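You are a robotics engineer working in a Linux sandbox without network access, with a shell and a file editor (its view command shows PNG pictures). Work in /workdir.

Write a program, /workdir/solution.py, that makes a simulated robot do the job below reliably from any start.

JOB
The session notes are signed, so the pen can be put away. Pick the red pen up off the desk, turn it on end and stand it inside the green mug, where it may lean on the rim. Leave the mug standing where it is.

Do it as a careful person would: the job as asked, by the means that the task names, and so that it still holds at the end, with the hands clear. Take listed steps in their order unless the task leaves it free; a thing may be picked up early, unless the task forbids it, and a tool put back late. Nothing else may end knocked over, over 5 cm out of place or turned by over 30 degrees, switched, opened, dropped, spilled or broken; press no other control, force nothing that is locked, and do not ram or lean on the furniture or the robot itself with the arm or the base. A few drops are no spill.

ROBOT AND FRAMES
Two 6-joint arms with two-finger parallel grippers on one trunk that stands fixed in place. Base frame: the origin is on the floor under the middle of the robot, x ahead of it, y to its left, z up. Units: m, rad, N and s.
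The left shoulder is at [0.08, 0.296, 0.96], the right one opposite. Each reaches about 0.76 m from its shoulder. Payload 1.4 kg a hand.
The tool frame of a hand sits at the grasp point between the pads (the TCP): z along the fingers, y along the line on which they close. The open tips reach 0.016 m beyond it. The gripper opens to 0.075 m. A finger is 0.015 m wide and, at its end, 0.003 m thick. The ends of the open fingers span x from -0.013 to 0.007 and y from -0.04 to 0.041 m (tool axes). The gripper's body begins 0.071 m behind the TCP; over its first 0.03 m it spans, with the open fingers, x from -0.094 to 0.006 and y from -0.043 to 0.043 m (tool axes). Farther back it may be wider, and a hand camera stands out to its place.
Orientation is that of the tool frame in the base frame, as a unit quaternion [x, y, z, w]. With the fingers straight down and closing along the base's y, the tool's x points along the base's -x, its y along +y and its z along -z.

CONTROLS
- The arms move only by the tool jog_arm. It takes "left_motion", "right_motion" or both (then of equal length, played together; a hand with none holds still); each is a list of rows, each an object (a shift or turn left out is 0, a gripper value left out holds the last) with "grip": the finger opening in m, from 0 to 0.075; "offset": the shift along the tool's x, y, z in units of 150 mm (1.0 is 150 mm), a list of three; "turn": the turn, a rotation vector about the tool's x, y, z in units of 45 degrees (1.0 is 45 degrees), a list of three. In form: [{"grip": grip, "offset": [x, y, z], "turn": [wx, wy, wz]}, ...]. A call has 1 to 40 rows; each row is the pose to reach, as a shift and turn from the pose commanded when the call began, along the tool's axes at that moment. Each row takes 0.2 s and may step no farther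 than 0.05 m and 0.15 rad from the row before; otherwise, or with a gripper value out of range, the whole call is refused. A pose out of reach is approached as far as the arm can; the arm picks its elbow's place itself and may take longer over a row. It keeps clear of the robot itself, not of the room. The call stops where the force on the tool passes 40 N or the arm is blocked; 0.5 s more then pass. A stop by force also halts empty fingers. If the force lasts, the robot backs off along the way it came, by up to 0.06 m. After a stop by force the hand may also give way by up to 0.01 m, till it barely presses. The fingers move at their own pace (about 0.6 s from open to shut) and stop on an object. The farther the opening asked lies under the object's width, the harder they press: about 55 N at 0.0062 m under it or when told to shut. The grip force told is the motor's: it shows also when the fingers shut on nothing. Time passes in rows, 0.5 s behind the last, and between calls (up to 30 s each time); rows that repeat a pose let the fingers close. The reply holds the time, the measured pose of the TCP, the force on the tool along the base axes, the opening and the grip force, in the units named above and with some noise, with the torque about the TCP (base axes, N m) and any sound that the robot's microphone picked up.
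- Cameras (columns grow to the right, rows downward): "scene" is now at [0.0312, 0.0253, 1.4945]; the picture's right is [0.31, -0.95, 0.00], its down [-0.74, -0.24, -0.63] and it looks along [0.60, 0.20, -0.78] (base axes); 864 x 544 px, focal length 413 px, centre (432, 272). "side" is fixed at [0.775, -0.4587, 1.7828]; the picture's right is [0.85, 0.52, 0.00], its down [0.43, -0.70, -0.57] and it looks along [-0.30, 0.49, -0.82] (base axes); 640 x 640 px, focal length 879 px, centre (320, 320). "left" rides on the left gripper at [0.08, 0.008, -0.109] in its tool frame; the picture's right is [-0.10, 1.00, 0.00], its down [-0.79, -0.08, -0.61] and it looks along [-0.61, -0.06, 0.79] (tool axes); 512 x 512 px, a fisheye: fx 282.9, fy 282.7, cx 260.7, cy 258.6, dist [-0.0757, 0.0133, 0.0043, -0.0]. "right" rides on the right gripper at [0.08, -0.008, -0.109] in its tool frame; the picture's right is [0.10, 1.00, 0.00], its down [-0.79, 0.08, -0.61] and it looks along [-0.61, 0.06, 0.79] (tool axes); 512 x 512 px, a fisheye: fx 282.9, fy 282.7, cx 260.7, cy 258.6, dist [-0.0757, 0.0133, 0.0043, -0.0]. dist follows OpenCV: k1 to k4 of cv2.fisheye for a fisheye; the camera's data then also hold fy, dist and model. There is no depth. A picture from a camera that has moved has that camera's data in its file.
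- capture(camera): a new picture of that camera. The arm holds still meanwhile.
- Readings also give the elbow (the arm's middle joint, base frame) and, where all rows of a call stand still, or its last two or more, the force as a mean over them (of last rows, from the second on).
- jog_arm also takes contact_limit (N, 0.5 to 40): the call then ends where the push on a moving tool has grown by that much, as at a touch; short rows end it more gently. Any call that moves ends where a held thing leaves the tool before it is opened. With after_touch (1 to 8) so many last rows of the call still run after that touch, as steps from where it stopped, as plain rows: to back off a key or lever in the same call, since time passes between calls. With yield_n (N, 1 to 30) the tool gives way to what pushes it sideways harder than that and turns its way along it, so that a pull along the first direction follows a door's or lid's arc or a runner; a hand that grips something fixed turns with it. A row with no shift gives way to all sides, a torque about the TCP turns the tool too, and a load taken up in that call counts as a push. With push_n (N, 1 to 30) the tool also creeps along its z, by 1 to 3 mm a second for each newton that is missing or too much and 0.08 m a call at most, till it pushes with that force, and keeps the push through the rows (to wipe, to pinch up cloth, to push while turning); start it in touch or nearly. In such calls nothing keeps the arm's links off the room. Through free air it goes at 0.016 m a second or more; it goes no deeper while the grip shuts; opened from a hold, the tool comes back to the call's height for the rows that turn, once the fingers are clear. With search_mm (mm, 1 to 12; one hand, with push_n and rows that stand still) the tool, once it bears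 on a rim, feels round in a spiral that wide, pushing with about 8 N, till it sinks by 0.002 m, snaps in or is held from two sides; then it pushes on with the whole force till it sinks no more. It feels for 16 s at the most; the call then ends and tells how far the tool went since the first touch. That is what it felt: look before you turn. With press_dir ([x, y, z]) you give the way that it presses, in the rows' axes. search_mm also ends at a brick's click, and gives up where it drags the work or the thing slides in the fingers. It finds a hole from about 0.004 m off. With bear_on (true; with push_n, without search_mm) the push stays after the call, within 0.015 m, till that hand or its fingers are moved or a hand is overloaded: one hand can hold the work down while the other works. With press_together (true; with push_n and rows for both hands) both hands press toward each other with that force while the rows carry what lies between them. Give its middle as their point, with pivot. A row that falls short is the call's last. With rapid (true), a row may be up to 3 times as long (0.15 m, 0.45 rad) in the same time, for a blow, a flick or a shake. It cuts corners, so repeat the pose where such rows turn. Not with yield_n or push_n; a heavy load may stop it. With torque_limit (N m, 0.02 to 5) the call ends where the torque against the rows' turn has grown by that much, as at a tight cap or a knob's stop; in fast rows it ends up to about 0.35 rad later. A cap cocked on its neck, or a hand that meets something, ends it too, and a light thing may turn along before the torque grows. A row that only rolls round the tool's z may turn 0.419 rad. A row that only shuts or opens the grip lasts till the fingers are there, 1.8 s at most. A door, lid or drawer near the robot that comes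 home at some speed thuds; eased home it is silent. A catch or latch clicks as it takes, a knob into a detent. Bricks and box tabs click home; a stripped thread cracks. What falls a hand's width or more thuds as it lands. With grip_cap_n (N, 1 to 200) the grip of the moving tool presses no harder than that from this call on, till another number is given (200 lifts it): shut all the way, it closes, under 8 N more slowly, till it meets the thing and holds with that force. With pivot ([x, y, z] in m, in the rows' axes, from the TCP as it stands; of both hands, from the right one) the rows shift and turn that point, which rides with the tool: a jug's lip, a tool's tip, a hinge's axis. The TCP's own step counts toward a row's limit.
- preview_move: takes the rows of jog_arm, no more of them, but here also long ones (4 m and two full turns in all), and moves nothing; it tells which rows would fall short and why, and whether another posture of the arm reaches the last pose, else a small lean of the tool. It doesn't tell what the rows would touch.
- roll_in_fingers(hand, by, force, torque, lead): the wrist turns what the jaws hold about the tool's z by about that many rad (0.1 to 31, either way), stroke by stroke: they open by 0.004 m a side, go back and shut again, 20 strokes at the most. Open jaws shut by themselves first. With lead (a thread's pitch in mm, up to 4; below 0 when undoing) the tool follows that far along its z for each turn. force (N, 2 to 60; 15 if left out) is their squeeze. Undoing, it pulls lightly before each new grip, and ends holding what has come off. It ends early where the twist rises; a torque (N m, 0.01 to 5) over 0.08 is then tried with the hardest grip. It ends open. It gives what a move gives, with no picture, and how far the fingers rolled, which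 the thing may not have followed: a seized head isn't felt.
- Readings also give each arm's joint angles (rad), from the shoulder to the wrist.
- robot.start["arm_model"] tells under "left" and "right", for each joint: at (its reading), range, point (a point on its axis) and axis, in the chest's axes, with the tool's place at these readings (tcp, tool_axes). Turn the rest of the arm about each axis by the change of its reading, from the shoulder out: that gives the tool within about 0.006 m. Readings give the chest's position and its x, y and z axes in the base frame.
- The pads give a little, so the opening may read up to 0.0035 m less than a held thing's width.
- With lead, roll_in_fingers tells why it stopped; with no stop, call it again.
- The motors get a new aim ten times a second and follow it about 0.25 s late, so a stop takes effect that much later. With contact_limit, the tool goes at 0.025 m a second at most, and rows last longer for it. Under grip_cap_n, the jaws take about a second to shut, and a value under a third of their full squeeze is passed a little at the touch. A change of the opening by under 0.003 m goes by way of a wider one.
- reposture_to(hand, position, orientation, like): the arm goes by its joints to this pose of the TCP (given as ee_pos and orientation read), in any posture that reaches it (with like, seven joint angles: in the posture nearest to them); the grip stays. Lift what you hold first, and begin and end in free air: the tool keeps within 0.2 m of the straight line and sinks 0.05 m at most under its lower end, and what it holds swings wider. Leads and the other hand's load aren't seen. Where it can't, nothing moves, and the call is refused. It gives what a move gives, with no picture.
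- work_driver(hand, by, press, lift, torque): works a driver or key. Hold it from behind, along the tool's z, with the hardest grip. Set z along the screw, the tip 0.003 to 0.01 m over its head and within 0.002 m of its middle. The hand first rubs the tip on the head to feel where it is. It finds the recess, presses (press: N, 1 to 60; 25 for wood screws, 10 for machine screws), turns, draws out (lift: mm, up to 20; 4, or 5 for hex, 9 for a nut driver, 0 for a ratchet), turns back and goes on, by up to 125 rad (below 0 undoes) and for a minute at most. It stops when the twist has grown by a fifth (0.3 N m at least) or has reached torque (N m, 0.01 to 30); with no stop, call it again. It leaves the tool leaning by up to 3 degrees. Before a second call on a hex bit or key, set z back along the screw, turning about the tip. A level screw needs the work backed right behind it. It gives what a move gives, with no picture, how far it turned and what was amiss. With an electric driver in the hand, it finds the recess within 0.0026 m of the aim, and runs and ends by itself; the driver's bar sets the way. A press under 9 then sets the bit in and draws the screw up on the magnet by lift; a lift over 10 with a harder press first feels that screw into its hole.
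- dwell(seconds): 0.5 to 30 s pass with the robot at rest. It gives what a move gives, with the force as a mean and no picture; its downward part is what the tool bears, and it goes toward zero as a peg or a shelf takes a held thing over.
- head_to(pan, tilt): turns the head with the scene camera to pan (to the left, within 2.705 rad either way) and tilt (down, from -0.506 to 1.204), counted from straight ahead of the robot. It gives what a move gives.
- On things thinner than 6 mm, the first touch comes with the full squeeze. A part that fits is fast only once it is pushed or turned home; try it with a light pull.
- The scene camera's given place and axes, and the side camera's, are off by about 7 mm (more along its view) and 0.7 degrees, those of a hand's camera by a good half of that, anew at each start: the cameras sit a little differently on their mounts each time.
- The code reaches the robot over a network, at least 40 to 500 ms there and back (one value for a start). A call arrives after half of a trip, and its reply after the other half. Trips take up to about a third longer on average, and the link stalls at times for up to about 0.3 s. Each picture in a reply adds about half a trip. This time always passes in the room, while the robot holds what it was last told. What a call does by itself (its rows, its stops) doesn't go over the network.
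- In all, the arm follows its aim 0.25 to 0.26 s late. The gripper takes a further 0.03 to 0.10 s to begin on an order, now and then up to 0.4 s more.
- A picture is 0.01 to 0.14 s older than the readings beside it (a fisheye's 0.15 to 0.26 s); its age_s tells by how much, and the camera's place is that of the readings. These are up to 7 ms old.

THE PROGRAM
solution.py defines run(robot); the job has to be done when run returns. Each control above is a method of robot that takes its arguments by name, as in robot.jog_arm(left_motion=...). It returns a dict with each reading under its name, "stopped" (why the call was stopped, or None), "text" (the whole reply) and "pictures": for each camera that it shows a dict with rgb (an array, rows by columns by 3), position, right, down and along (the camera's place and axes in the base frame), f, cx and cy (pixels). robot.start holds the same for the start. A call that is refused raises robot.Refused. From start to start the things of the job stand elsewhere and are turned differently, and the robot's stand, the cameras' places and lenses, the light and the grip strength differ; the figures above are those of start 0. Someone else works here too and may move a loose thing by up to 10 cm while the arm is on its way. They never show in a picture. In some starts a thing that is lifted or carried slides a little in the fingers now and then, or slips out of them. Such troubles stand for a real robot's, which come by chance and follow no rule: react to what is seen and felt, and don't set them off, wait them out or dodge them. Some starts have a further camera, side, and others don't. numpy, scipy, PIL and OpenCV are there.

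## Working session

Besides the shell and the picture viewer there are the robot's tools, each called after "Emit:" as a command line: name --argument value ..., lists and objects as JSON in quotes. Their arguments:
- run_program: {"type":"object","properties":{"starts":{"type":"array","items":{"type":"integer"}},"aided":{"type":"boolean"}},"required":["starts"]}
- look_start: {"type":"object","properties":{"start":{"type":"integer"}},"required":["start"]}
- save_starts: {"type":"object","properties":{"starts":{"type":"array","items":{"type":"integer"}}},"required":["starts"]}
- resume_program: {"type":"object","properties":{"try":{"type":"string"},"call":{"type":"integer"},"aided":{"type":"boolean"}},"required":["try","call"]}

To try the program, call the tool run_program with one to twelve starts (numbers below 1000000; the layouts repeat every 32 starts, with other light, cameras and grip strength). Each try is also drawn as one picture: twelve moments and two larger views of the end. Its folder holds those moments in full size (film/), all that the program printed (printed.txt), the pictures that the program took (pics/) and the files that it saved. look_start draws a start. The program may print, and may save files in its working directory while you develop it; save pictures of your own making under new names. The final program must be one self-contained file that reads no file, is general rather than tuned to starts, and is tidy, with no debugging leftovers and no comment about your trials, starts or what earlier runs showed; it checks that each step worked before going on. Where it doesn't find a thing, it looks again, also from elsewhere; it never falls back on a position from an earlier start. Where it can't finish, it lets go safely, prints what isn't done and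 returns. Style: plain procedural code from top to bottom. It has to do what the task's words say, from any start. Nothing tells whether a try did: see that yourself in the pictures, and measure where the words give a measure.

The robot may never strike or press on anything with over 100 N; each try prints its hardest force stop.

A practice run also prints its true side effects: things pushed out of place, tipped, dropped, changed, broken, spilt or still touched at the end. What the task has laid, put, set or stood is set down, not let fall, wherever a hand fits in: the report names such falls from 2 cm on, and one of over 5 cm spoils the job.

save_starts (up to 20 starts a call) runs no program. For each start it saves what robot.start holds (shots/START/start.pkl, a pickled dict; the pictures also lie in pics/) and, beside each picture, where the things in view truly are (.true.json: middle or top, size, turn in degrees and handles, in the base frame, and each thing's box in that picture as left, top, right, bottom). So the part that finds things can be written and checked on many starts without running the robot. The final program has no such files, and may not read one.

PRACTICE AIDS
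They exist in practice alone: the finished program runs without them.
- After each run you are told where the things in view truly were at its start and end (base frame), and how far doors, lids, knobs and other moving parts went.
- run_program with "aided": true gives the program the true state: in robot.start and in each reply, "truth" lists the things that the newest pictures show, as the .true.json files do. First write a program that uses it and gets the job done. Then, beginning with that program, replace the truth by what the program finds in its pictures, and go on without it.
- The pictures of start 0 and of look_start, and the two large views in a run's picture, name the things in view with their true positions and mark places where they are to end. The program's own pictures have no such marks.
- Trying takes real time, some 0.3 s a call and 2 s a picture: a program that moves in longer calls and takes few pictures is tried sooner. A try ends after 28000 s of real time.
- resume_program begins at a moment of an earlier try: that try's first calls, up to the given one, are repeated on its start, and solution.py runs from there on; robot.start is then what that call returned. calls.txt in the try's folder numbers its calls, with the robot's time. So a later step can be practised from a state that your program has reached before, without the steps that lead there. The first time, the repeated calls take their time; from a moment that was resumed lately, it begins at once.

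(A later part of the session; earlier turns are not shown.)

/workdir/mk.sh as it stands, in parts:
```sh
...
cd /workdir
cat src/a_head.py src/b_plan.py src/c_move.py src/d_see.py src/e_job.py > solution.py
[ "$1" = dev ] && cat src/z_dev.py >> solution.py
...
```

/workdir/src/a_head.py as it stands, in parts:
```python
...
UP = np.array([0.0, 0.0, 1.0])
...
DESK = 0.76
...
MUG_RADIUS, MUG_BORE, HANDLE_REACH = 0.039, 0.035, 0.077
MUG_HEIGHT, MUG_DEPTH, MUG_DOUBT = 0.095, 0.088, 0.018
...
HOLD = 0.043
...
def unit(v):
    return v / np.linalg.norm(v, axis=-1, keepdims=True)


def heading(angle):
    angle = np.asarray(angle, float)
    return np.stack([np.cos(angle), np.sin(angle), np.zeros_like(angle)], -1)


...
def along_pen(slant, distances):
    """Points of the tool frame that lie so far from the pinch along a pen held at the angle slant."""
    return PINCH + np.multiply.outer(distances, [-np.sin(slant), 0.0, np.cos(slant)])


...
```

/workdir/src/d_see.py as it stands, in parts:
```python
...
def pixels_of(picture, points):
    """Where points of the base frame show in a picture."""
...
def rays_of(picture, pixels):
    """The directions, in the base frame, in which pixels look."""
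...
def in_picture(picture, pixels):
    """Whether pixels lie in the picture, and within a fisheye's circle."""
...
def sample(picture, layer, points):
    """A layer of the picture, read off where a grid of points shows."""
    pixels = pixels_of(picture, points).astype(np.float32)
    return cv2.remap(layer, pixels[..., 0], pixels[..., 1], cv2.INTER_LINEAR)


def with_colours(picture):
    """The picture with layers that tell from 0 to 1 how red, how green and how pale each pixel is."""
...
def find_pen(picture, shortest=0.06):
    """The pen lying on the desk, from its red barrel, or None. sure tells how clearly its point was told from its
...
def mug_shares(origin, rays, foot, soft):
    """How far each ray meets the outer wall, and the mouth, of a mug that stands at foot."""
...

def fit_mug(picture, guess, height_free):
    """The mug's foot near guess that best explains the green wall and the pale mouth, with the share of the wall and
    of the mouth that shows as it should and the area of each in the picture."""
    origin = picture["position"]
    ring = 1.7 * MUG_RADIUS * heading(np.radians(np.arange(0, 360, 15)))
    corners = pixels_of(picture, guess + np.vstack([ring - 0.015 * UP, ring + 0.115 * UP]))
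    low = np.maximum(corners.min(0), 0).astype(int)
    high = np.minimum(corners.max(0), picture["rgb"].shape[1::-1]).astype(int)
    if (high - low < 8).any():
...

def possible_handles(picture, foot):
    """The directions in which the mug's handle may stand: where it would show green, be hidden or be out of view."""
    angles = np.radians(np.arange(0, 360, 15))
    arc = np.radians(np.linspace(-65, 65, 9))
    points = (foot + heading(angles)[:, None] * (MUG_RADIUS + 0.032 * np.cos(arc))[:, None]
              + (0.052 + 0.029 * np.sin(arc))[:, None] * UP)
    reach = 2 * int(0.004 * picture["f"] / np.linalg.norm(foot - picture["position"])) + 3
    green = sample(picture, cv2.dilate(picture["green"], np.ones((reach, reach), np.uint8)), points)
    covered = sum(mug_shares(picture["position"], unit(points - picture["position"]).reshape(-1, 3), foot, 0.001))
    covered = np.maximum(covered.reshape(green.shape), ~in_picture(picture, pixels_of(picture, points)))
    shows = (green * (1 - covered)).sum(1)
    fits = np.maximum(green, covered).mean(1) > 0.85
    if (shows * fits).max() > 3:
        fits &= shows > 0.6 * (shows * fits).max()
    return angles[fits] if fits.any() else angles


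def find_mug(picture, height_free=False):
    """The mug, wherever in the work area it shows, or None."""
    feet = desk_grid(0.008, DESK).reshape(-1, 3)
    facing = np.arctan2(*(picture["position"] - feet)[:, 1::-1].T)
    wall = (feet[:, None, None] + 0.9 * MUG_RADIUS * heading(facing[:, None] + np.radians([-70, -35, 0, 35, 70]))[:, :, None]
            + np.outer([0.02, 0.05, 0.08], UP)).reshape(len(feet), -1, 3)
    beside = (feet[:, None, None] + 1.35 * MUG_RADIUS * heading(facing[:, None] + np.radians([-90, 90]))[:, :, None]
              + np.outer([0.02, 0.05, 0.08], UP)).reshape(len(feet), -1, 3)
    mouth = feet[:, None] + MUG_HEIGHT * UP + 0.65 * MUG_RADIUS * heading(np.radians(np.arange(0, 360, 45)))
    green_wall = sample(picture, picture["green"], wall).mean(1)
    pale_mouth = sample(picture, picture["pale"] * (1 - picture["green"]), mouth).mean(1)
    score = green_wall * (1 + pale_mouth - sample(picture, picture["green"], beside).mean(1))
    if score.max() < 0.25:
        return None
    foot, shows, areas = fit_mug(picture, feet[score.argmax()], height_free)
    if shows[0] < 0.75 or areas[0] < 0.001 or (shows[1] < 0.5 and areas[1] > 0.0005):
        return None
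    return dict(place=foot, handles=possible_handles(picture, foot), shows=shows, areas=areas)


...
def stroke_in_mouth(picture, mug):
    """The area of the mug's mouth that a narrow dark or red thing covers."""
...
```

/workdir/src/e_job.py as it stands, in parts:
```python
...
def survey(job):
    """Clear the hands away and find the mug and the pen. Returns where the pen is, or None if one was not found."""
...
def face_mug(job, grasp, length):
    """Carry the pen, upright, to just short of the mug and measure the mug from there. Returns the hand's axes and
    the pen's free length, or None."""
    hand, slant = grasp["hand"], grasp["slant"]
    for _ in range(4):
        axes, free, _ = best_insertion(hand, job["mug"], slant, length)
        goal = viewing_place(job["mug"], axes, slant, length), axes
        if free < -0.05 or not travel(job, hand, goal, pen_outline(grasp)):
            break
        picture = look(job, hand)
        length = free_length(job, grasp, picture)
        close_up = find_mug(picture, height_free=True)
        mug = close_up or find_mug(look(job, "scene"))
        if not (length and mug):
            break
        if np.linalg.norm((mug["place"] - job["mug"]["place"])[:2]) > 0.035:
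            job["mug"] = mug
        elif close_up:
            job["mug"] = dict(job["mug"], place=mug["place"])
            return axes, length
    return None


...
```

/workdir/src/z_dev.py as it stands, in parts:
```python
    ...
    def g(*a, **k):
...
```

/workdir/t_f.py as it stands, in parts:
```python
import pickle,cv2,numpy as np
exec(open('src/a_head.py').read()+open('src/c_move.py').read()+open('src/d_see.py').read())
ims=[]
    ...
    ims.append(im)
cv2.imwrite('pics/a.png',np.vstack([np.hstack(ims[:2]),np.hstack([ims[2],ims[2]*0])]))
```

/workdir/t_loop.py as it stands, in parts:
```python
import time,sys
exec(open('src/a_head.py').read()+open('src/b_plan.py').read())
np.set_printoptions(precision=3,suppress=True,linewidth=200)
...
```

```bash
cd /workdir && python - <<'E'
import pickle,cv2,numpy as np,glob
exec(open('src/a_head.py').read()+open('src/d_see.py').read())
fs=['runs/009_start8/c09_scene_survey.pkl','runs/009_start8/c01_scene_survey.pkl']+[sorted(glob.glob(f'runs/009_start{i}/c*survey.pkl'))[-1] for i in (9,10,11,12,13,24)]+[glob.glob('runs/009_start12/c0[5-8]*survey.pkl')[0]]
ims=[]
for f in fs:
    d=pickle.load(open(f,'rb'));p=with_colours(d['pic']);m=find_mug(p);c=pixels_of(p,m['place']+0.08*UP).astype(int)
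    im=np.ascontiguousarray(p['rgb'][c[1]-50:c[1]+50,c[0]-50:c[0]+50,::-1]);im=cv2.resize(im,(400,400),interpolation=cv2.INTER_CUBIC)
    cv2.putText(im,f[9:26]+' %.0f'%(stroke_in_mouth(p,m)*1e6),(3,14),0,.5,(0,255,255),1);ims.append(im)
cv2.imwrite('pics/a.png',np.vstack([np.hstack(ims[i:i+3]) for i in (0,3,6)]))
E
grep -n -A14 "> enter_mug" runs/009_start6/log.txt | cut -c1-200 | head -60
```

```text
51:   > enter_mug
52-     LOOK 10 left  TRUE pen [0.502, -0.109, 0.943] yaw -158.0 tilt 93 z [0.872, 1.014] mug [ 0.484 -0.092]
53-     - fit_mug ([ 0.49  -0.109  0.781] (0.2388 0.9908) (5.86e-05 0.003749)) 
54-     LOOK 11 left  TRUE pen [0.502, -0.109, 0.898] yaw -158.0 tilt 92 z [0.826, 0.969] mug [ 0.484 -0.092]
55-     - fit_mug ([ 0.483 -0.106  0.779] (0.8623 0.9419) (0.001761 0.004061)) 
56-   < enter_mug False 
57-   - rise True left at [ 0.494 -0.111  1.014] aim [-1. -1. 13.] F [1.4, -1.9, -0.9] w 0.0109
58-   > face_mug
59-     - travel True left at [ 0.438 -0.054  1.016] aim [0. 1. 7.] F [2.2, -2.6, -0.8] w 0.0109
60-     LOOK 12 left  TRUE pen [0.445, -0.055, 0.943] yaw -152.0 tilt 93 z [0.872, 1.015] mug [ 0.484 -0.092]
61-     - barrel_in_hand (-0.016 0.067) 
62-     - free_length 0.117 
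63-     - find_mug {place=[ 0.504 -0.116  0.772] handles=2 shows=(0.9459 0.8633) areas=(0.005103 0.003017)} 
64-   < face_mug (R 0.117) 
65:   > enter_mug
66-     LOOK 13 left  TRUE pen [0.506, -0.108, 0.943] yaw -157.0 tilt 93 z [0.872, 1.015] mug [ 0.484 -0.092]
67-     - fit_mug ([ 0.492 -0.108  0.781] (0.1951 0.9897) (4.894e-05 0.003697)) 
68-     LOOK 14 left  TRUE pen [0.505, -0.106, 0.893] yaw -162.0 tilt 92 z [0.822, 0.965] mug [ 0.484 -0.092]
69-     - fit_mug ([ 0.484 -0.106  0.778] (0.8752 0.9351) (0.002133 0.003987)) 
70-   < enter_mug False 
71-   - rise True left at [ 0.498 -0.107  1.013] aim [-0. -1. 15.] F [-0.7, -0.8, -2.7] w 0.0109
72-   > face_mug
73-     - travel True left at [ 0.441 -0.052  1.015] aim [1. 1. 7.] F [1.5, -3.2, 0.6] w 0.0109
74-     LOOK 15 left  TRUE pen [0.448, -0.053, 0.944] yaw -151.0 tilt 93 z [0.872, 1.015] mug [ 0.484 -0.092]
75-     - barrel_in_hand (-0.016 0.067) 
76-     - free_length 0.117 
77-     - find_mug {place=[ 0.503 -0.115  0.772] handles=2 shows=(0.9441 0.8575) areas=(0.004939 0.00296)} 
78-   < face_mug (R 0.117) 
79:   > enter_mug
80-     LOOK 16 left  TRUE pen [0.508, -0.107, 0.944] yaw -152.0 tilt 92 z [0.872, 1.015] mug [ 0.484 -0.092]
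81-     - fit_mug ([ 0.491 -0.109  0.781] (0.183 0.9885) (4.536e-05 0.003611)) 
82-     LOOK 17 left  TRUE pen [0.505, -0.107, 0.897] yaw -160.0 tilt 92 z [0.826, 0.968] mug [ 0.484 -0.092]
83-     - fit_mug ([ 0.483 -0.106  0.778] (0.8641 0.9435) (0.001785 0.004068)) 
84-   < enter_mug False 
85-   - rise True left at [ 0.497 -0.111  1.017] aim [-1. -0. 11.] F [-1.6, 2.4, -1.6] w 0.0109
86- < stand_in_mug False 
87- > lay_down
88-   - travel True left at [0.556 0.145 0.817] aim [ 1.  1. -3.] F [1.5, 0.8, 0.3] w 0.0109
89-   - touch_down True left at [0.556 0.146 0.776] aim [-1.  2. -5.] F [0.3, -0.1, 0.3] w 0.0109 above nominal 1.8
90-   - set_grip None left at [0.548 0.144 0.777] aim [ 7.  3. -6.] F [2.8, 1.6, 2.2] w 0.0337
91- < lay_down None 
92- > survey
93-   - rise True left at [0.549 0.145 0.876] aim [2. 0. 8.] F [-6.3, 0.4, -0.9] w 0.0337
--
144:   > enter_mug
145-     LOOK 27 left  TRUE pen [0.505, -0.107, 0.943] yaw -167.0 tilt 91 z [0.872, 1.014] mug [ 0.484 -0.092]
146-     - fit_mug ([ 0.49  -0.108  0.781] (0.4267 0.9871) (8.454e-05 0.003932)) 
147-     LOOK 28 left  TRUE pen [0.504, -0.106, 0.895] yaw -164.0 tilt 91 z [0.824, 0.967] mug [ 0.484 -0.092]
148-     - fit_mug ([ 0.482 -0.105  0.779] (0.8632 0.9289) (0.002268 0.003994)) 
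149-   < enter_mug False 
150-   - rise True left at [ 0.498 -0.108  1.012] aim [-1. -2. 11.] F [3.9, -2.6, -0.2] w 0.0116
151-   > face_mug
152-     - travel True left at [ 0.446 -0.048  1.011] aim [2. 1. 7.] F [1.9, -2.3, -0.8] w 0.0116
153-     LOOK 29 left  TRUE pen [0.45, -0.049, 0.944] yaw -158.0 tilt 92 z [0.872, 1.015] mug [ 0.484 -0.092]
154-     - barrel_in_hand (4.163e-17 0.065) 
155-     - free_length 0.115 
156-     - find_mug {place=[ 0.503 -0.115  0.772] handles=9 shows=(0.9399 0.8517) areas=(0.005259 0.002968)} 
157-   < face_mug (R 0.115) 
158:   > enter_mug
159-     LOOK 30 left  TRUE pen [0.503, -0.107, 0.945] yaw -164.0 tilt 91 z [0.873, 1.016] mug [ 0.484 -0.092]
```

View /workdir/pics/a.png

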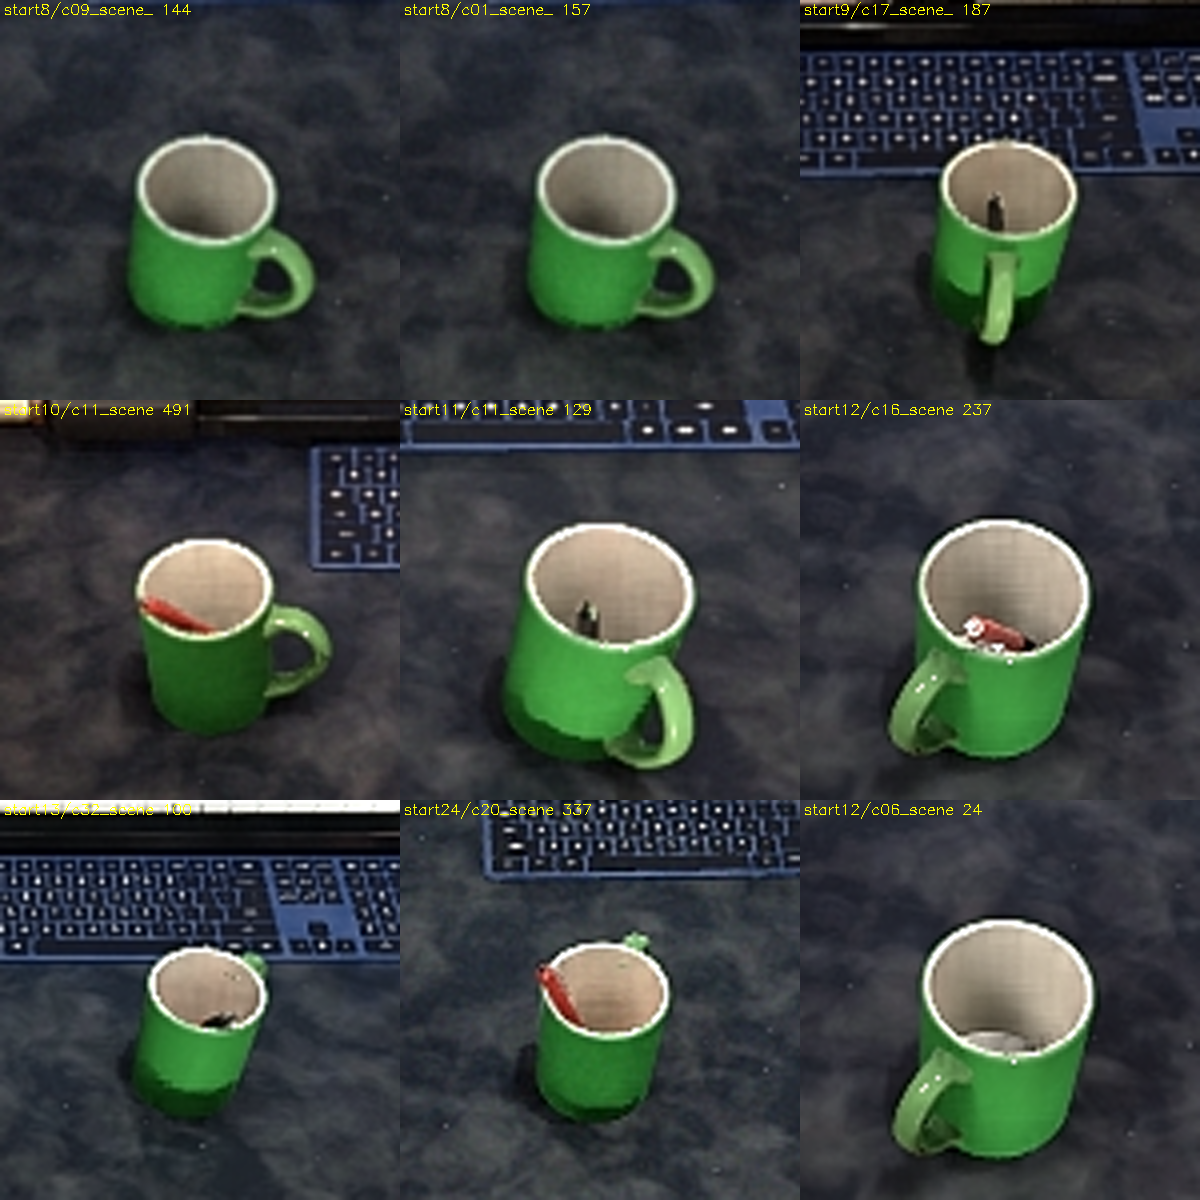

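```bash
cd /workdir && cat > t_fit.py <<'E'
import pickle,glob,sys,os
exec(open('src/a_head.py').read()+open('src/d_see.py').read())
np.set_printoptions(precision=0,suppress=True,linewidth=200)
def fit2(picture, guess, prior=0.0003, tilt_prior=0.001, wm=0.6):
    origin = picture["position"]
    ring = 1.7 * MUG_RADIUS * heading(np.radians(np.arange(0, 360, 15)))
    corners = pixels_of(picture, guess + np.vstack([ring - 0.025 * UP, ring + 0.125 * UP]))
    low = np.maximum(corners.min(0), 0).astype(int)
    high = np.minimum(corners.max(0), picture["rgb"].shape[1::-1]).astype(int)
    stride = max(1, int(np.sqrt(np.prod(high - low) / 7000)))
    pixels = np.stack(np.meshgrid(*[np.arange(a, b, stride) for a, b in zip(low, high)]), -1).reshape(-1, 2)
    pixels = pixels[in_picture(picture, pixels)]
    green, pale, red = (picture[layer][pixels[:, 1], pixels[:, 0]] for layer in ("green", "pale", "red"))
    rays, counted = rays_of(picture, pixels), 1 - red
    pale = pale * (1 - green)
    per_metre = picture["f"] / np.linalg.norm(guess + 0.07 * UP - origin)
    def shares(x,soft):
        rim=guess+MUG_HEIGHT*UP+x[:3]/1000
        R=Rotation.from_rotvec([x[3],x[4],0],degrees=True).as_matrix()
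        return mug_shares((origin-rim)@R, rays@R, -MUG_HEIGHT*UP, soft)
    def misfit(x, soft):
        wall, mouth = shares(x,soft)
        score = (counted * (wall * (green - 0.5) + wm * mouth * (pale - 0.5 - green))).sum()
        return -score * (stride / per_metre / MUG_RADIUS) ** 2 + prior * x[2] ** 2+tilt_prior*(x[3]**2+x[4]**2)
    x = np.zeros(5)
    for soft, reach in ((0.003, 8.0), (0.001, 4.0),(0.0007,3.0)):
        simplex = x + np.vstack([np.zeros(5), np.diag([reach, reach, reach,reach/2,reach/2])])
        x = minimize(misfit, x, args=(soft,), method="Nelder-Mead",options=dict(initial_simplex=simplex, xatol=0.2, fatol=1e-3, maxfev=300)).x
    return guess+x[:3]/1000,x[3:]
def load(f):
    d=pickle.load(open(f,'rb'));d['p']=with_colours(d['pic']);return d
E=[]
for run in sorted(glob.glob('runs/00[7-9]*')+glob.glob('runs/01*')):
    fs=sorted(glob.glob(run+'/c*.pkl'),key=lambda f:int(os.path.basename(f)[1:].split('_')[0]));n=0
    for a,b,c in zip(fs,fs[1:],fs[2:]):
        if 'face_mug' in a and 'scene' not in a and 'enter_mug' in b and 'enter_mug' in c:
            n+=1
            if n>1 and n%9!=1: continue
            A,B,C=load(a),load(b),load(c);g=C['grasp'];h=g['hand']
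            if 'pen' not in C['truth']: continue
            pose=np.array(C['state'][h+'_ee_pos']),Rotation.from_quat(C['state'][h+'_orientation']).as_matrix()
            mid=pose[0]+pose[1]@along_pen(g['slant'],HOLD)
            T=C['truth'];tm=np.array(T['mug']['centre'])-0.019*heading(np.radians(T['mug']['yaw']));tm[2]=DESK
            want=mid+tm-np.array(T['pen']['centre'])
            f=unit(pose[1][:,2]*[1,1,0]);M=np.array([f,np.cross(UP,f),UP])
            v=find_mug(A['p'],True)['place'];nom=v*[1,1,0]+DESK*UP
            est=[v]
            t1=fit2(A['p'],nom,prior=0.00005);est.append(t1[0])
            est.append(fit2(A['p'],nom,prior=0.00005,tilt_prior=1)[0])
            o=fit_mug(B['p'],v,True);est.append(o[0])
            est.append(fit_mug(C['p'],v,True)[0])
            e=[M@(x-want)*1000 for x in est];E.append(e)
            print(run[5:],np.round(np.degrees(g['slant'])),*e,'tilt',M[:2,:2]@t1[1],'area %.1f'%(o[2][1]*1000),flush=True)
E=np.array(E);np.set_printoptions(precision=1);print(E.mean(0),E.std(0),abs(E).max(0),sep='\n')
E
timeout 550 python t_fit.py
```

```text
007_start2 -70.0 [ 2.  2. -4.] [ 1.  3. -4.] [ 0.  3. -3.] [ 9. -5. -6.] [ 4. -2. -3.] tilt [-2.  2.] area 1.8
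007_start5 -70.0 [ 7. -0.  2.] [ 6. -0.  3.] [4. 0. 3.] [12.  5.  2.] [6. 5. 3.] tilt [-0. -1.] area 1.4
008_start0 -58.0 [ 6. -2.  2.] [-0. -1.  8.] [ 2. -2.  5.] [-0. -4.  7.] [-3. -3.  6.] tilt [-1. -2.] area 3.7
008_start1 -58.0 [-14.  -9.   5.] [-11.  -8.   4.] [-10.  -9.   2.] [-2. -4.  3.] [-1. -5.  2.] tilt [-1. -1.] area 3.3
008_start23 -58.0 [ 8. -8. -5.] [ 7. -7. -5.] [ 8. -8. -5.] [13. -8. -5.] [10. -6. -2.] tilt [-1.  1.] area 2.5
008_start3 -58.0 [ 3. -2.  0.] [ 5. -1. -1.] [ 4. -2. -1.] [ 7. -2. -1.] [ 7. -0.  0.] tilt [-1.  1.] area 3.3
008_start4 -58.0 [6. 4. 0.] [4. 2. 1.] [5. 4. 1.] [6. 3. 2.] [4. 1. 1.] tilt [ 3. -1.] area 3.5
008_start7 -64.0 [ 8. -8.  0.] [ 9. -8.  0.] [ 9. -8. -0.] [12. -3.  2.] [12. -2.  3.] tilt [0. 0.] area 2.5
009_start10 -58.0 [ 7. -3.  1.] [ 8. -3.  0.] [ 8. -3.  1.] [ 8. -1.  1.] [ 8. -2.  1.] tilt [ 1. -0.] area 3.4
009_start11 -70.0 [ 8. -1.  3.] [ 5. -1.  7.] [ 6. -1.  5.] [9. 4. 3.] [ 1. -1.  1.] tilt [ 1. -3.] area 1.1
009_start12 -58.0 [8. 5. 3.] [6. 3. 5.] [6. 5. 5.] [ 7. 10.  2.] [7. 6. 2.] tilt [ 3. -0.] area 3.4
009_start13 -58.0 [ 9. -3.  4.] [ 7. -3.  6.] [ 9. -3.  4.] [ 6. -6.  5.] [ 6. -7.  4.] tilt [-1. -2.] area 3.6
009_start24 -70.0 [-16.   4.   8.] [-9.  4.  2.] [-9.  4.  3.] [-9.  4.  4.] [-4.  1.  4.] tilt [1. 2.] area 1.8
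009_start6 -58.0 [ 25.   1. -11.] [10.  0.  2.] [11.  1. -1.] [12.  0. -1.] [ 5. -3. -4.] tilt [ 3. -5.] area 3.7
009_start6 -58.0 [ 26.   2. -11.] [9. 0. 3.] [11.  1.  0.] [14.  0. -3.] [ 4. -3. -4.] tilt [ 3. -5.] area 3.5
009_start6 -58.0 [28. 11. -8.] [12.  8.  5.] [22. 11. -3.] [12.  5.  2.] [6. 2. 0.] tilt [ 4. -5.] area 4.0
009_start9 -70.0 [ 6. -7.  3.] [ 3. -7.  6.] [ 2. -7.  6.] [ 9. -5.  3.] [ 0. -4.  2.] tilt [-1. -2.] area 1.4
[[ 7.5 -0.7 -0.4]
 [ 4.1 -1.1  2.4]
 [ 5.3 -0.7  1.1]
 [ 7.3 -0.5  1.2]
 [ 4.2 -1.3  1. ]]
[[11.2  5.2  5.5]
 [ 6.   4.4  3.5]
 [ 7.1  5.1  3.1]
 [ 5.9  4.8  3.4]
 [ 4.4  3.4  2.8]]
[[28.3 11.2 11.4]
 [11.7  8.4  7.8]
 [22.5 11.1  5.7]
 [13.6  9.9  7. ]
 [12.2  6.5  5.7]]
```

```bash
cd /workdir && python - <<'E'
p='src/d_see.py';s=open(p).read()
old=s[s.index('def fit_mug'):s.index('def possible_handles')]
new='''def fit_mug(picture, guess, loose):
    """The mug near guess that best explains the green wall and the pale mouth. A loose fit also frees its height and
    lean, as a hand's pose is read with some error. Returns the place one mug's height under the rim, the share of
    the wall and of the mouth that shows as it should, and the area of each in the picture."""
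    origin = picture["position"]
    ring = 1.7 * MUG_RADIUS * heading(np.radians(np.arange(0, 360, 15)))
    corners = pixels_of(picture, guess + np.vstack([ring - 0.025 * UP, ring + 0.125 * UP]))
    low = np.maximum(corners.min(0), 0).astype(int)
    high = np.minimum(corners.max(0), picture["rgb"].shape[1::-1]).astype(int)
    if (high - low < 8).any():
        return guess, (0, 0), (0, 0)
    stride = max(1, int(np.sqrt(np.prod(high - low) / 7000)))
    pixels = np.stack(np.meshgrid(*[np.arange(a, b, stride) for a, b in zip(low, high)]), -1).reshape(-1, 2)
    pixels = pixels[in_picture(picture, pixels)]
    green, pale, red = (picture[layer][pixels[:, 1], pixels[:, 0]] for layer in ("green", "pale", "red"))
    rays, pale = rays_of(picture, pixels), pale * (1 - green)
    pixel_area = (stride * np.linalg.norm(guess + 0.07 * UP - origin) / picture["f"]) ** 2
    scale = np.array([0.001, 0.001, 0.001, 0.009, 0.009] if loose else [0.001, 0.001])
    cost = np.array([0, 0, 0.00005, 0.00025, 0.00025])[:len(scale)]

    def shares(x, soft):
        change = np.pad(x * scale, (0, 6 - len(x)))
        axes = Rotation.from_rotvec(change[3:]).as_matrix()
        from_rim = origin - guess - change[:3] - MUG_HEIGHT * UP
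        return [share * (1 - red) for share in mug_shares(from_rim @ axes, rays @ axes, -MUG_HEIGHT * UP, soft)]

    def misfit(x, soft):
        wall, mouth = shares(x, soft)
        score = wall @ (green - 0.5) + 0.6 * mouth @ (pale - 0.5 - green)
        return cost @ x ** 2 - score * pixel_area / MUG_RADIUS ** 2

    x = np.zeros(len(scale))
    for soft, reach in ((0.003, 8.0), (0.001, 4.0), (0.0007, 3.0)):
        simplex = x + reach * np.eye(len(x) + 1, len(x), -1)
        x = minimize(misfit, x, args=(soft,), method="Nelder-Mead",
                     options=dict(initial_simplex=simplex, xatol=0.2, fatol=1e-3, maxfev=300)).x
    wall, mouth = shares(x, 0.0007)
    shows = wall @ green / (wall.sum() + 1), mouth @ pale / (mouth.sum() + 1)
    return guess + np.pad(x * scale, (0, 1))[:3], shows, (wall.sum() * pixel_area, mouth.sum() * pixel_area)


'''
s=s.replace(old,new).replace('def find_mug(picture, height_free=False)','def find_mug(picture, loose=False)').replace('feet[score.argmax()], height_free)','feet[score.argmax()], loose)')
open(p,'w').write(s)
p='src/e_job.py';s=open(p).read()
s=s.replace('height_free=True','loose=True')
open(p,'w').write(s)
s=open('t_fit.py').read()
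a=s.index('def fit2');b=s.index('def load')
s=s[:a]+s[b:]
a=s.index("            t1=fit2");b=s.index("            e=[M@")
s=s[:a]+"            o=fit_mug(B['p'],v,True);est.append(o[0]);o2=fit_mug(C['p'],v,True);est.append(o2[0])\n"+s[b:]
s=s.replace("'tilt',M[:2,:2]@t1[1],'area %.1f'%(o[2][1]*1000)","'area %.1f shows %.2f | %.2f %.2f area %.1f'%(o[2][1]*1000,o[1][1],*o2[1],o2[2][0]*1000)")
open('t_fit.py','w').write(s)
E
time timeout 550 python t_fit.py
```

```text
007_start2 -70.0 [ 1.  3. -4.] [10. -5. -7.] [ 3. -2. -3.] area 1.7 shows 0.98 | 0.97 0.84 area 1.8
007_start5 -70.0 [ 5. -0.  3.] [11.  5.  3.] [6. 5. 3.] area 1.4 shows 0.97 | 0.96 0.90 area 2.2
008_start0 -58.0 [-0. -1.  8.] [-1. -4.  8.] [-3. -3.  6.] area 3.5 shows 0.98 | 0.95 0.97 area 2.0
008_start1 -58.0 [-11.  -8.   4.] [-0. -4. -1.] [-1. -5.  1.] area 3.2 shows 0.96 | 0.97 0.92 area 2.5
008_start23 -58.0 [ 7. -7. -5.] [11. -8. -4.] [10. -6. -3.] area 2.5 shows 0.98 | 0.96 0.83 area 3.3
008_start3 -58.0 [ 5. -2. -2.] [ 7. -2. -1.] [6. 0. 0.] area 3.4 shows 0.98 | 0.97 0.91 area 2.6
008_start4 -58.0 [5. 2. 1.] [6. 3. 2.] [5. 1. 1.] area 3.4 shows 0.98 | 0.95 0.92 area 2.4
008_start7 -64.0 [ 9. -8. -0.] [10. -3.  3.] [11. -2.  3.] area 2.5 shows 0.98 | 0.97 0.81 area 3.0
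009_start10 -58.0 [ 8. -3.  0.] [ 8. -1.  1.] [ 8. -2.  1.] area 3.5 shows 0.98 | 0.96 0.92 area 2.5
009_start11 -70.0 [ 3. -1.  7.] [8. 4. 4.] [ 2. -1.  2.] area 1.0 shows 0.97 | 0.95 0.79 area 1.6
009_start12 -58.0 [6. 3. 4.] [ 7. 10.  2.] [5. 6. 2.] area 3.3 shows 0.97 | 0.96 0.90 area 2.2
009_start13 -58.0 [ 6. -3.  6.] [ 7. -6.  5.] [ 5. -6.  5.] area 3.5 shows 0.80 | 0.96 0.91 area 2.4
009_start24 -70.0 [-9.  4.  2.] [-4.  3.  2.] [-3.  1.  2.] area 1.9 shows 0.87 | 0.97 0.71 area 2.2
009_start6 -58.0 [10.  0.  2.] [7. 1. 3.] [ 5. -2. -2.] area 3.3 shows 0.97 | 0.89 0.93 area 1.4
009_start6 -58.0 [8. 0. 4.] [6. 1. 3.] [ 3. -2. -2.] area 3.0 shows 0.97 | 0.87 0.93 area 1.0
009_start6 -58.0 [12.  8.  5.] [-11.  -0.  27.] [6. 2. 2.] area 4.8 shows 0.87 | 0.89 0.93 area 1.6
009_start9 -70.0 [ 3. -6.  7.] [ 9. -5.  3.] [ 1. -4.  4.] area 1.4 shows 0.97 | 0.94 0.83 area 1.9
[[ 3.9 -1.1  2.5]
 [ 5.4 -0.7  3.1]
 [ 4.1 -1.3  1.4]]
[[6.  4.4 3.6]
 [5.8 4.6 6.8]
 [3.8 3.3 2.5]]
[[11.9  8.4  7.9]
 [11.4  9.9 26.8]
 [10.8  6.4  6.1]]
real	0m25.498s
user	0m48.487s
sys	0m0.085s
```

```bash
cd /workdir && for i in 9 12 13; do echo == $i; grep -B9 -A7 STOP runs/009_start$i/log.txt | grep -v "find_\|follow\|^ *[<>]" | cut -c1-210; done; grep -i "left the tool" runs/009_start9/calls.txt | head; ls runs/009_start9 runs/009_start9/film
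```

```text
== 9
   - touch_down True left at [0.429 0.202 0.781] aim [ -5.   2. -12.] F [0.6, 1.8, 5.8] w 0.0178 above nominal -0.7
   - set_grip None left at [0.432 0.202 0.782] aim [ -8.   1. -12.] F [1.2, 2.1, 4.7] w 0.0084
   - rise True left at [0.43  0.203 0.82 ] aim [5. 0. 7.] F [0.4, 0.9, -2.0] w 0.0084
   LOOK 6 left  TRUE pen [0.433, 0.159, 0.8] yaw 94.0 tilt 53 z [0.792, 0.808] mug [ 0.625 -0.142]
   - barrel_in_hand (0.022 0.107) 
   - free_length 0.116 
     STOP left stopped in row 8 (left hand): the held thing left the tool; the commanded pose is now the measured one [0.458 0.138 0.903] [0.7, -0.4, 1.8]
     - travel False left at [0.458 0.138 0.903] aim [0. 0. 0.] F [0.7, -0.4, 1.8] w 0.0
 - set_grip None left at [0.458 0.138 0.903] aim [0. 0. 0.] F [-0.9, -0.3, 0.5] w 0.0339
   LOOK 7 scene  TRUE pen [0.444, 0.152, 0.764] yaw 85.0 tilt 54 z [0.756, 0.772]
== 12
   - touch_down True left at [0.511 0.152 0.777] aim [-3.  2. -9.] F [0.2, -1.6, 3.1] w 0.0347 above nominal 5.5
   LOOK 5 left  TRUE pen [0.543, 0.191, 0.765] yaw 41.0 tilt 0 z [0.76, 0.77] mug [ 0.478 -0.074]
   - set_grip None left at [0.51  0.153 0.777] aim [-1.  1. -9.] F [-3.3, 0.3, 2.2] w 0.0179
   - touch_down True left at [0.51  0.153 0.777] aim [ -1.   1. -11.] F [-3.7, 1.5, 4.2] w 0.0179 above nominal -0.3
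   - set_grip None left at [0.51  0.153 0.777] aim [ -1.   1. -11.] F [-3.0, 0.6, 3.8] w 0.0113
   STOP left stopped in row 3 (left hand): the held thing left the tool; the commanded pose is now the measured one [0.51  0.152 0.816] [-0.7, -1.2, 0.0]
   - approach False left at [0.51  0.152 0.816] aim [0. 0. 0.] F [-0.7, -1.2, 0.0] w 0.0
   - rise False left at [0.51  0.152 0.816] aim [0. 0. 0.] F [-0.7, -1.2, 0.0] w 0.0
 - set_grip None left at [0.51  0.152 0.816] aim [ 0.  0. -0.] F [-0.8, -0.3, 0.5] w 0.0339
   - rise True left at [0.509 0.152 0.875] aim [ 3. -2.  8.] F [0.2, 0.8, -1.3] w 0.0339
   LOOK 6 scene  TRUE pen [0.534, 0.192, 0.765] yaw 52.0 tilt 18 z [0.759, 0.772] mug [ 0.478 -0.074]
== 13
   - touch_down True right at [ 0.513 -0.051  0.78 ] aim [ -3.  -2. -11.] F [-3.4, -1.7, 3.4] w 0.0182 above nominal 0.0
   - set_grip None right at [ 0.514 -0.051  0.78 ] aim [ -4.  -2. -11.] F [-3.3, -0.5, 2.2] w 0.0083
   - rise True right at [ 0.514 -0.052  0.82 ] aim [4. 2. 8.] F [0.4, 0.3, -2.9] w 0.0083
   LOOK 11 right  TRUE pen [0.514, -0.007, 0.803] yaw -90.0 tilt 57 z [0.795, 0.811] mug [ 0.651 -0.214]
   - barrel_in_hand (0.02 0.101) 
   - free_length 0.11 
     STOP right stopped in row 8 (right hand): the held thing left the tool; the commanded pose is now the measured one [ 0.527 -0.082  0.998] [1.8, -0.2, 2.1]
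     - travel False right at [ 0.527 -0.082  0.998] aim [0. 0. 0.] F [1.8, -0.2, 2.1] w 0.0
 - set_grip None right at [ 0.526 -0.082  0.997] aim [1. 1. 1.] F [0.0, -0.3, 0.4] w 0.034
   LOOK 12 scene  TRUE pen [0.527, -0.101, 0.764] yaw -74.0 tilt 54 z [0.756, 0.772] mug [ 0.652 -0.214]
--
   - touch_down True right at [ 0.501 -0.167  0.78 ] aim [ 0. -0. -2.] F [1.9, -0.7, 1.7] w 0.034 above nominal 8.9
   LOOK 21 right  TRUE pen [0.506, -0.122, 0.765] yaw -91.0 tilt 179 z [0.76, 0.77] mug [ 0.651 -0.214]
   - set_grip None right at [ 0.501 -0.167  0.78 ] aim [ 0. -0. -2.] F [-3.0, -0.4, 1.6] w 0.0178
   - touch_down True right at [ 0.501 -0.167  0.779] aim [  0.  -1. -11.] F [-3.0, -1.5, 6.4] w 0.0175 above nominal -0.7
   - set_grip None right at [ 0.503 -0.167  0.779] aim [ -2.  -0. -11.] F [-1.5, -1.2, 5.0] w 0.0083
   STOP right stopped in row 3 (right hand): the held thing left the tool; the commanded pose is now the measured one [ 0.501 -0.168  0.815] [0.1, 0.1, 0.0]
   - approach False right at [ 0.501 -0.168  0.815] aim [0. 0. 0.] F [0.1, 0.1, 0.0] w 0.0
   - rise False right at [ 0.501 -0.168  0.815] aim [0. 0. 0.] F [0.1, 0.1, 0.0] w 0.0
 - set_grip None right at [ 0.501 -0.168  0.815] aim [ 0.  0. -0.] F [-0.1, 0.4, -0.5] w 0.034
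   - rise True right at [ 0.501 -0.168  0.874] aim [4. 0. 8.] F [0.6, -0.3, -2.4] w 0.034
   LOOK 22 scene  TRUE pen [0.507, -0.127, 0.765] yaw -88.0 tilt 179 z [0.76, 0.77] mug [ 0.652 -0.214]
runs/009_start9:
c01_scene_survey.pkl
c02_left_hover_over_pen.pkl
c03_left_pick_up.pkl
c04_left_pick_up.pkl
c05_left_pick_up.pkl
c06_left_stand_in_mug.pkl
c07_scene_survey.pkl
c08_left_hover_over_pen.pkl
c09_left_pick_up.pkl
c10_left_pick_up.pkl
c11_left_pick_up.pkl
c12_left_stand_in_mug.pkl
c13_left_face_mug.pkl
c14_left_enter_mug.pkl
c15_left_enter_mug.pkl
c16_left_enter_mug.pkl
c17_scene_survey.pkl
calls.txt
film
film.png
log.txt
pics
printed.txt
solution.py

runs/009_start9/film:
00_0s.png
01_8s.png
02_19s.png
03_30s.png
04_41s.png
05_48s.png
06_55s.png
07_65s.png
08_81s.png
09_92s.png
10_106s.png
11_107s.png
```

View /workdir/runs/009_start9/film.png

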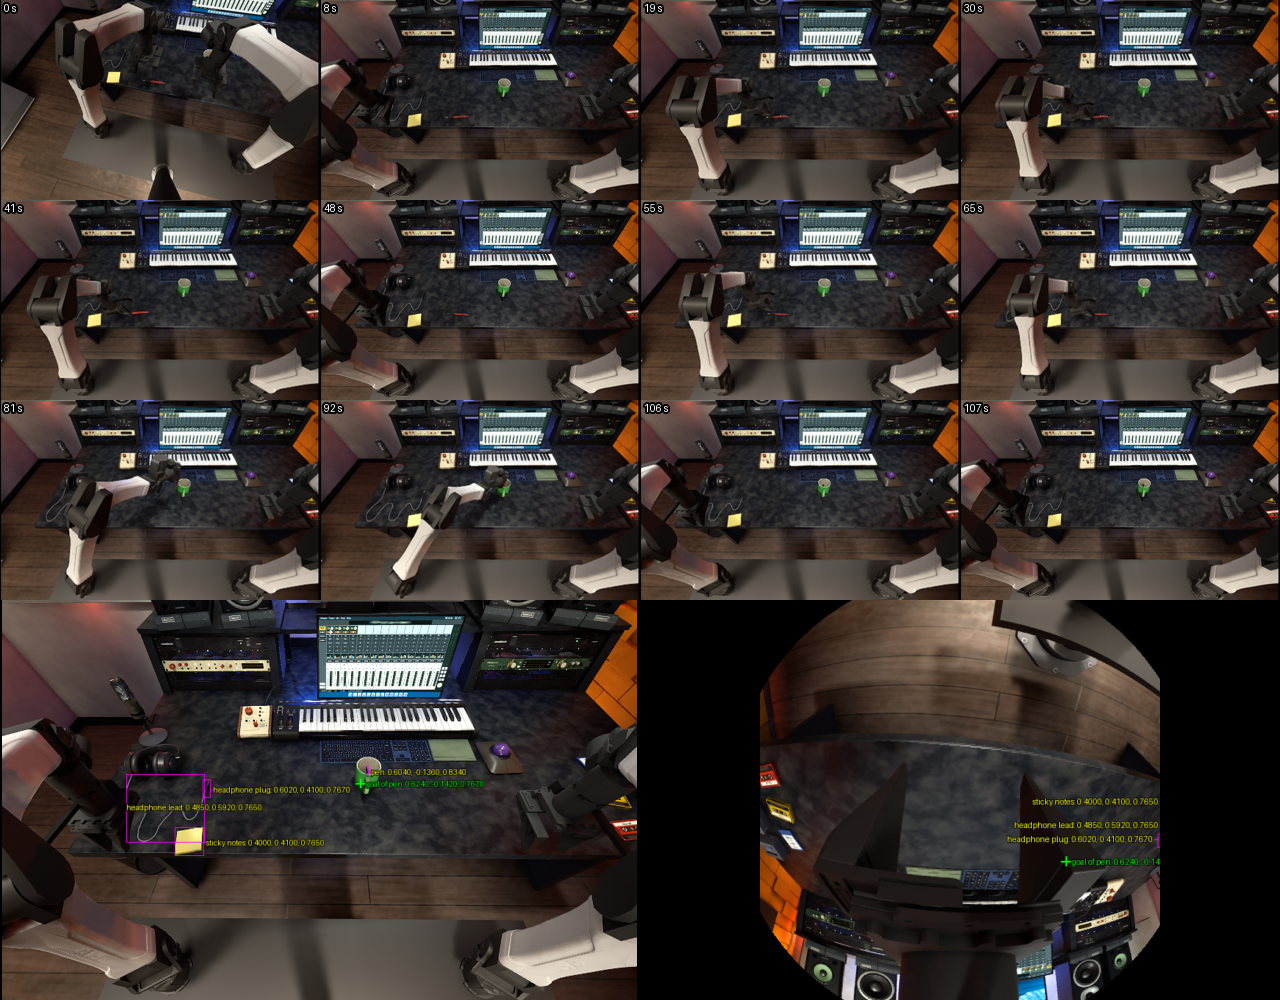

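```bash
cd /workdir && cat > t_stroke.py <<'E'
import pickle,glob,sys,os
exec(open('src/a_head.py').read()+open('src/d_see.py').read())
def stroke2(picture,mug):
    x, y = np.meshgrid(*[np.arange(-0.055, 0.055, 0.001)] * 2)
    mouth = mug["place"] + np.stack([x, y, np.full_like(x, MUG_HEIGHT)], -1)
    inside = (np.hypot(x, y) < MUG_BORE - 0.001) & in_picture(picture, pixels_of(picture, mouth))
    if not inside.any(): return 0.0
    light, redness = sample(picture, picture["rgb"], mouth)[..., 1], sample(picture, picture["redness"], mouth)
    rim_light=np.median(light[inside])
    out=[]
    red = redness > max(0.22, np.median(redness[inside]) + 0.13)
    inner=np.where(np.hypot(x, y) < MUG_BORE - 0.004,light,0).astype(np.uint8)
    for k,r in ((21,.55),(13,.5),(13,.4),(9,.5)):
        around = cv2.dilate(inner,np.ones((k, k), np.uint8))
        dark = light < r * np.minimum(around, rim_light)
        out.append(((dark | red) & inside).sum())
    return out
pos=[];neg=[]
for f in sorted(glob.glob('runs/00[7-9]*/c*survey.pkl')+glob.glob('runs/01*/c*survey.pkl')):
    d=pickle.load(open(f,'rb'));p=with_colours(d['pic'])
    last=f==sorted(glob.glob(os.path.dirname(f)+'/c*.pkl'),key=lambda f:int(os.path.basename(f)[1:].split('_')[0]))[-1]
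    if not last and '/c01' not in f and 'start2/' not in f and 'start5/' not in f: continue
    m=find_mug(p)
    if not m: continue
    T=d['truth'].get('pen');inm=T is None or T['centre'][2]>0.8
    r=(f[5:],int(stroke_in_mouth(p,m)*1e6),*stroke2(p,m));(pos if inm else neg).append(r)
    if inm:
        pen=find_pen(p);print('POS',r,pen and pen['place'].round(3))
for i in range(32):
    s=pickle.load(open(f'shots/{i}/start.pkl','rb'))
    for c in('scene','side'):
        if c in s['pictures']:
            p=with_colours(s['pictures'][c]);m=find_mug(p)
            if m: neg.append((f'{i}{c}',int(stroke_in_mouth(p,m)*1e6),*stroke2(p,m)))
for r in neg:
    if max(r[1:])>10: print('NEG',r)
print(len(neg))
E
timeout 550 python t_stroke.py | sed 's/np.int64//g'
```

```text
POS ('007_start2/c10_scene_survey.pkl', 160, (160), (156), (152), (156)) None
POS ('007_start2/c11_side_survey.pkl', 838, (838), (828), (820), (823)) [ 0.559 -0.106  0.765]
POS ('007_start5/c14_scene_survey.pkl', 187, (187), (187), (187), (187)) None
POS ('007_start5/c15_side_survey.pkl', 772, (773), (743), (679), (729)) [ 0.611 -0.136  0.765]
POS ('008_start0/c13_scene_survey.pkl', 236, (234), (217), (202), (202)) None
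POS ('008_start1/c11_scene_survey.pkl', 148, (147), (134), (104), (123)) None
POS ('008_start23/c13_scene_survey.pkl', 250, (250), (248), (244), (246)) None
POS ('008_start3/c10_scene_survey.pkl', 169, (169), (160), (151), (157)) None
POS ('008_start4/c10_scene_survey.pkl', 144, (144), (142), (142), (142)) None
POS ('008_start7/c14_scene_survey.pkl', 165, (165), (162), (161), (162)) None
POS ('009_start10/c11_scene_survey.pkl', 490, (485), (460), (458), (455)) None
POS ('009_start11/c11_scene_survey.pkl', 130, (131), (111), (85), (93)) None
POS ('009_start12/c16_scene_survey.pkl', 230, (241), (218), (210), (216)) None
POS ('009_start13/c32_scene_survey.pkl', 99, (100), (89), (72), (88)) None
POS ('009_start24/c20_scene_survey.pkl', 339, (339), (339), (339), (339)) None
POS ('009_start6/c154_scene_survey.pkl', 727, (768), (707), (704), (705)) [ 0.563 -0.059  0.765]
POS ('009_start9/c17_scene_survey.pkl', 187, (183), (162), (137), (147)) None
NEG ('009_start12/c01_scene_survey.pkl', 24, (116), (32), (1), (31))
NEG ('009_start8/c01_scene_survey.pkl', 155, (43), (0), (0), (0))
NEG ('009_start8/c09_scene_survey.pkl', 150, (62), (0), (0), (0))
NEG ('2side', 49, (69), (41), (17), (27))
NEG ('3side', 124, (108), (66), (39), (47))
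NEG ('4scene', 84, (608), (386), (347), (285))
NEG ('7scene', 27, (70), (68), (59), (68))
NEG ('9side', 49, (50), (32), (13), (26))
NEG ('10side', 283, (286), (213), (175), (199))
NEG ('11scene', 106, (217), (146), (107), (124))
NEG ('15scene', 314, (490), (411), (381), (325))
NEG ('15side', 286, (284), (216), (170), (202))
NEG ('17side', 169, (169), (123), (98), (117))
NEG ('19side', 370, (400), (313), (253), (273))
NEG ('21scene', 122, (66), (3), (2), (3))
NEG ('21side', 14, (17), (6), (0), (6))
NEG ('22side', 280, (286), (214), (177), (190))
NEG ('28side', 32, (33), (23), (0), (18))
NEG ('30side', 288, (291), (130), (74), (99))
NEG ('31scene', 75, (526), (384), (359), (274))
75
```

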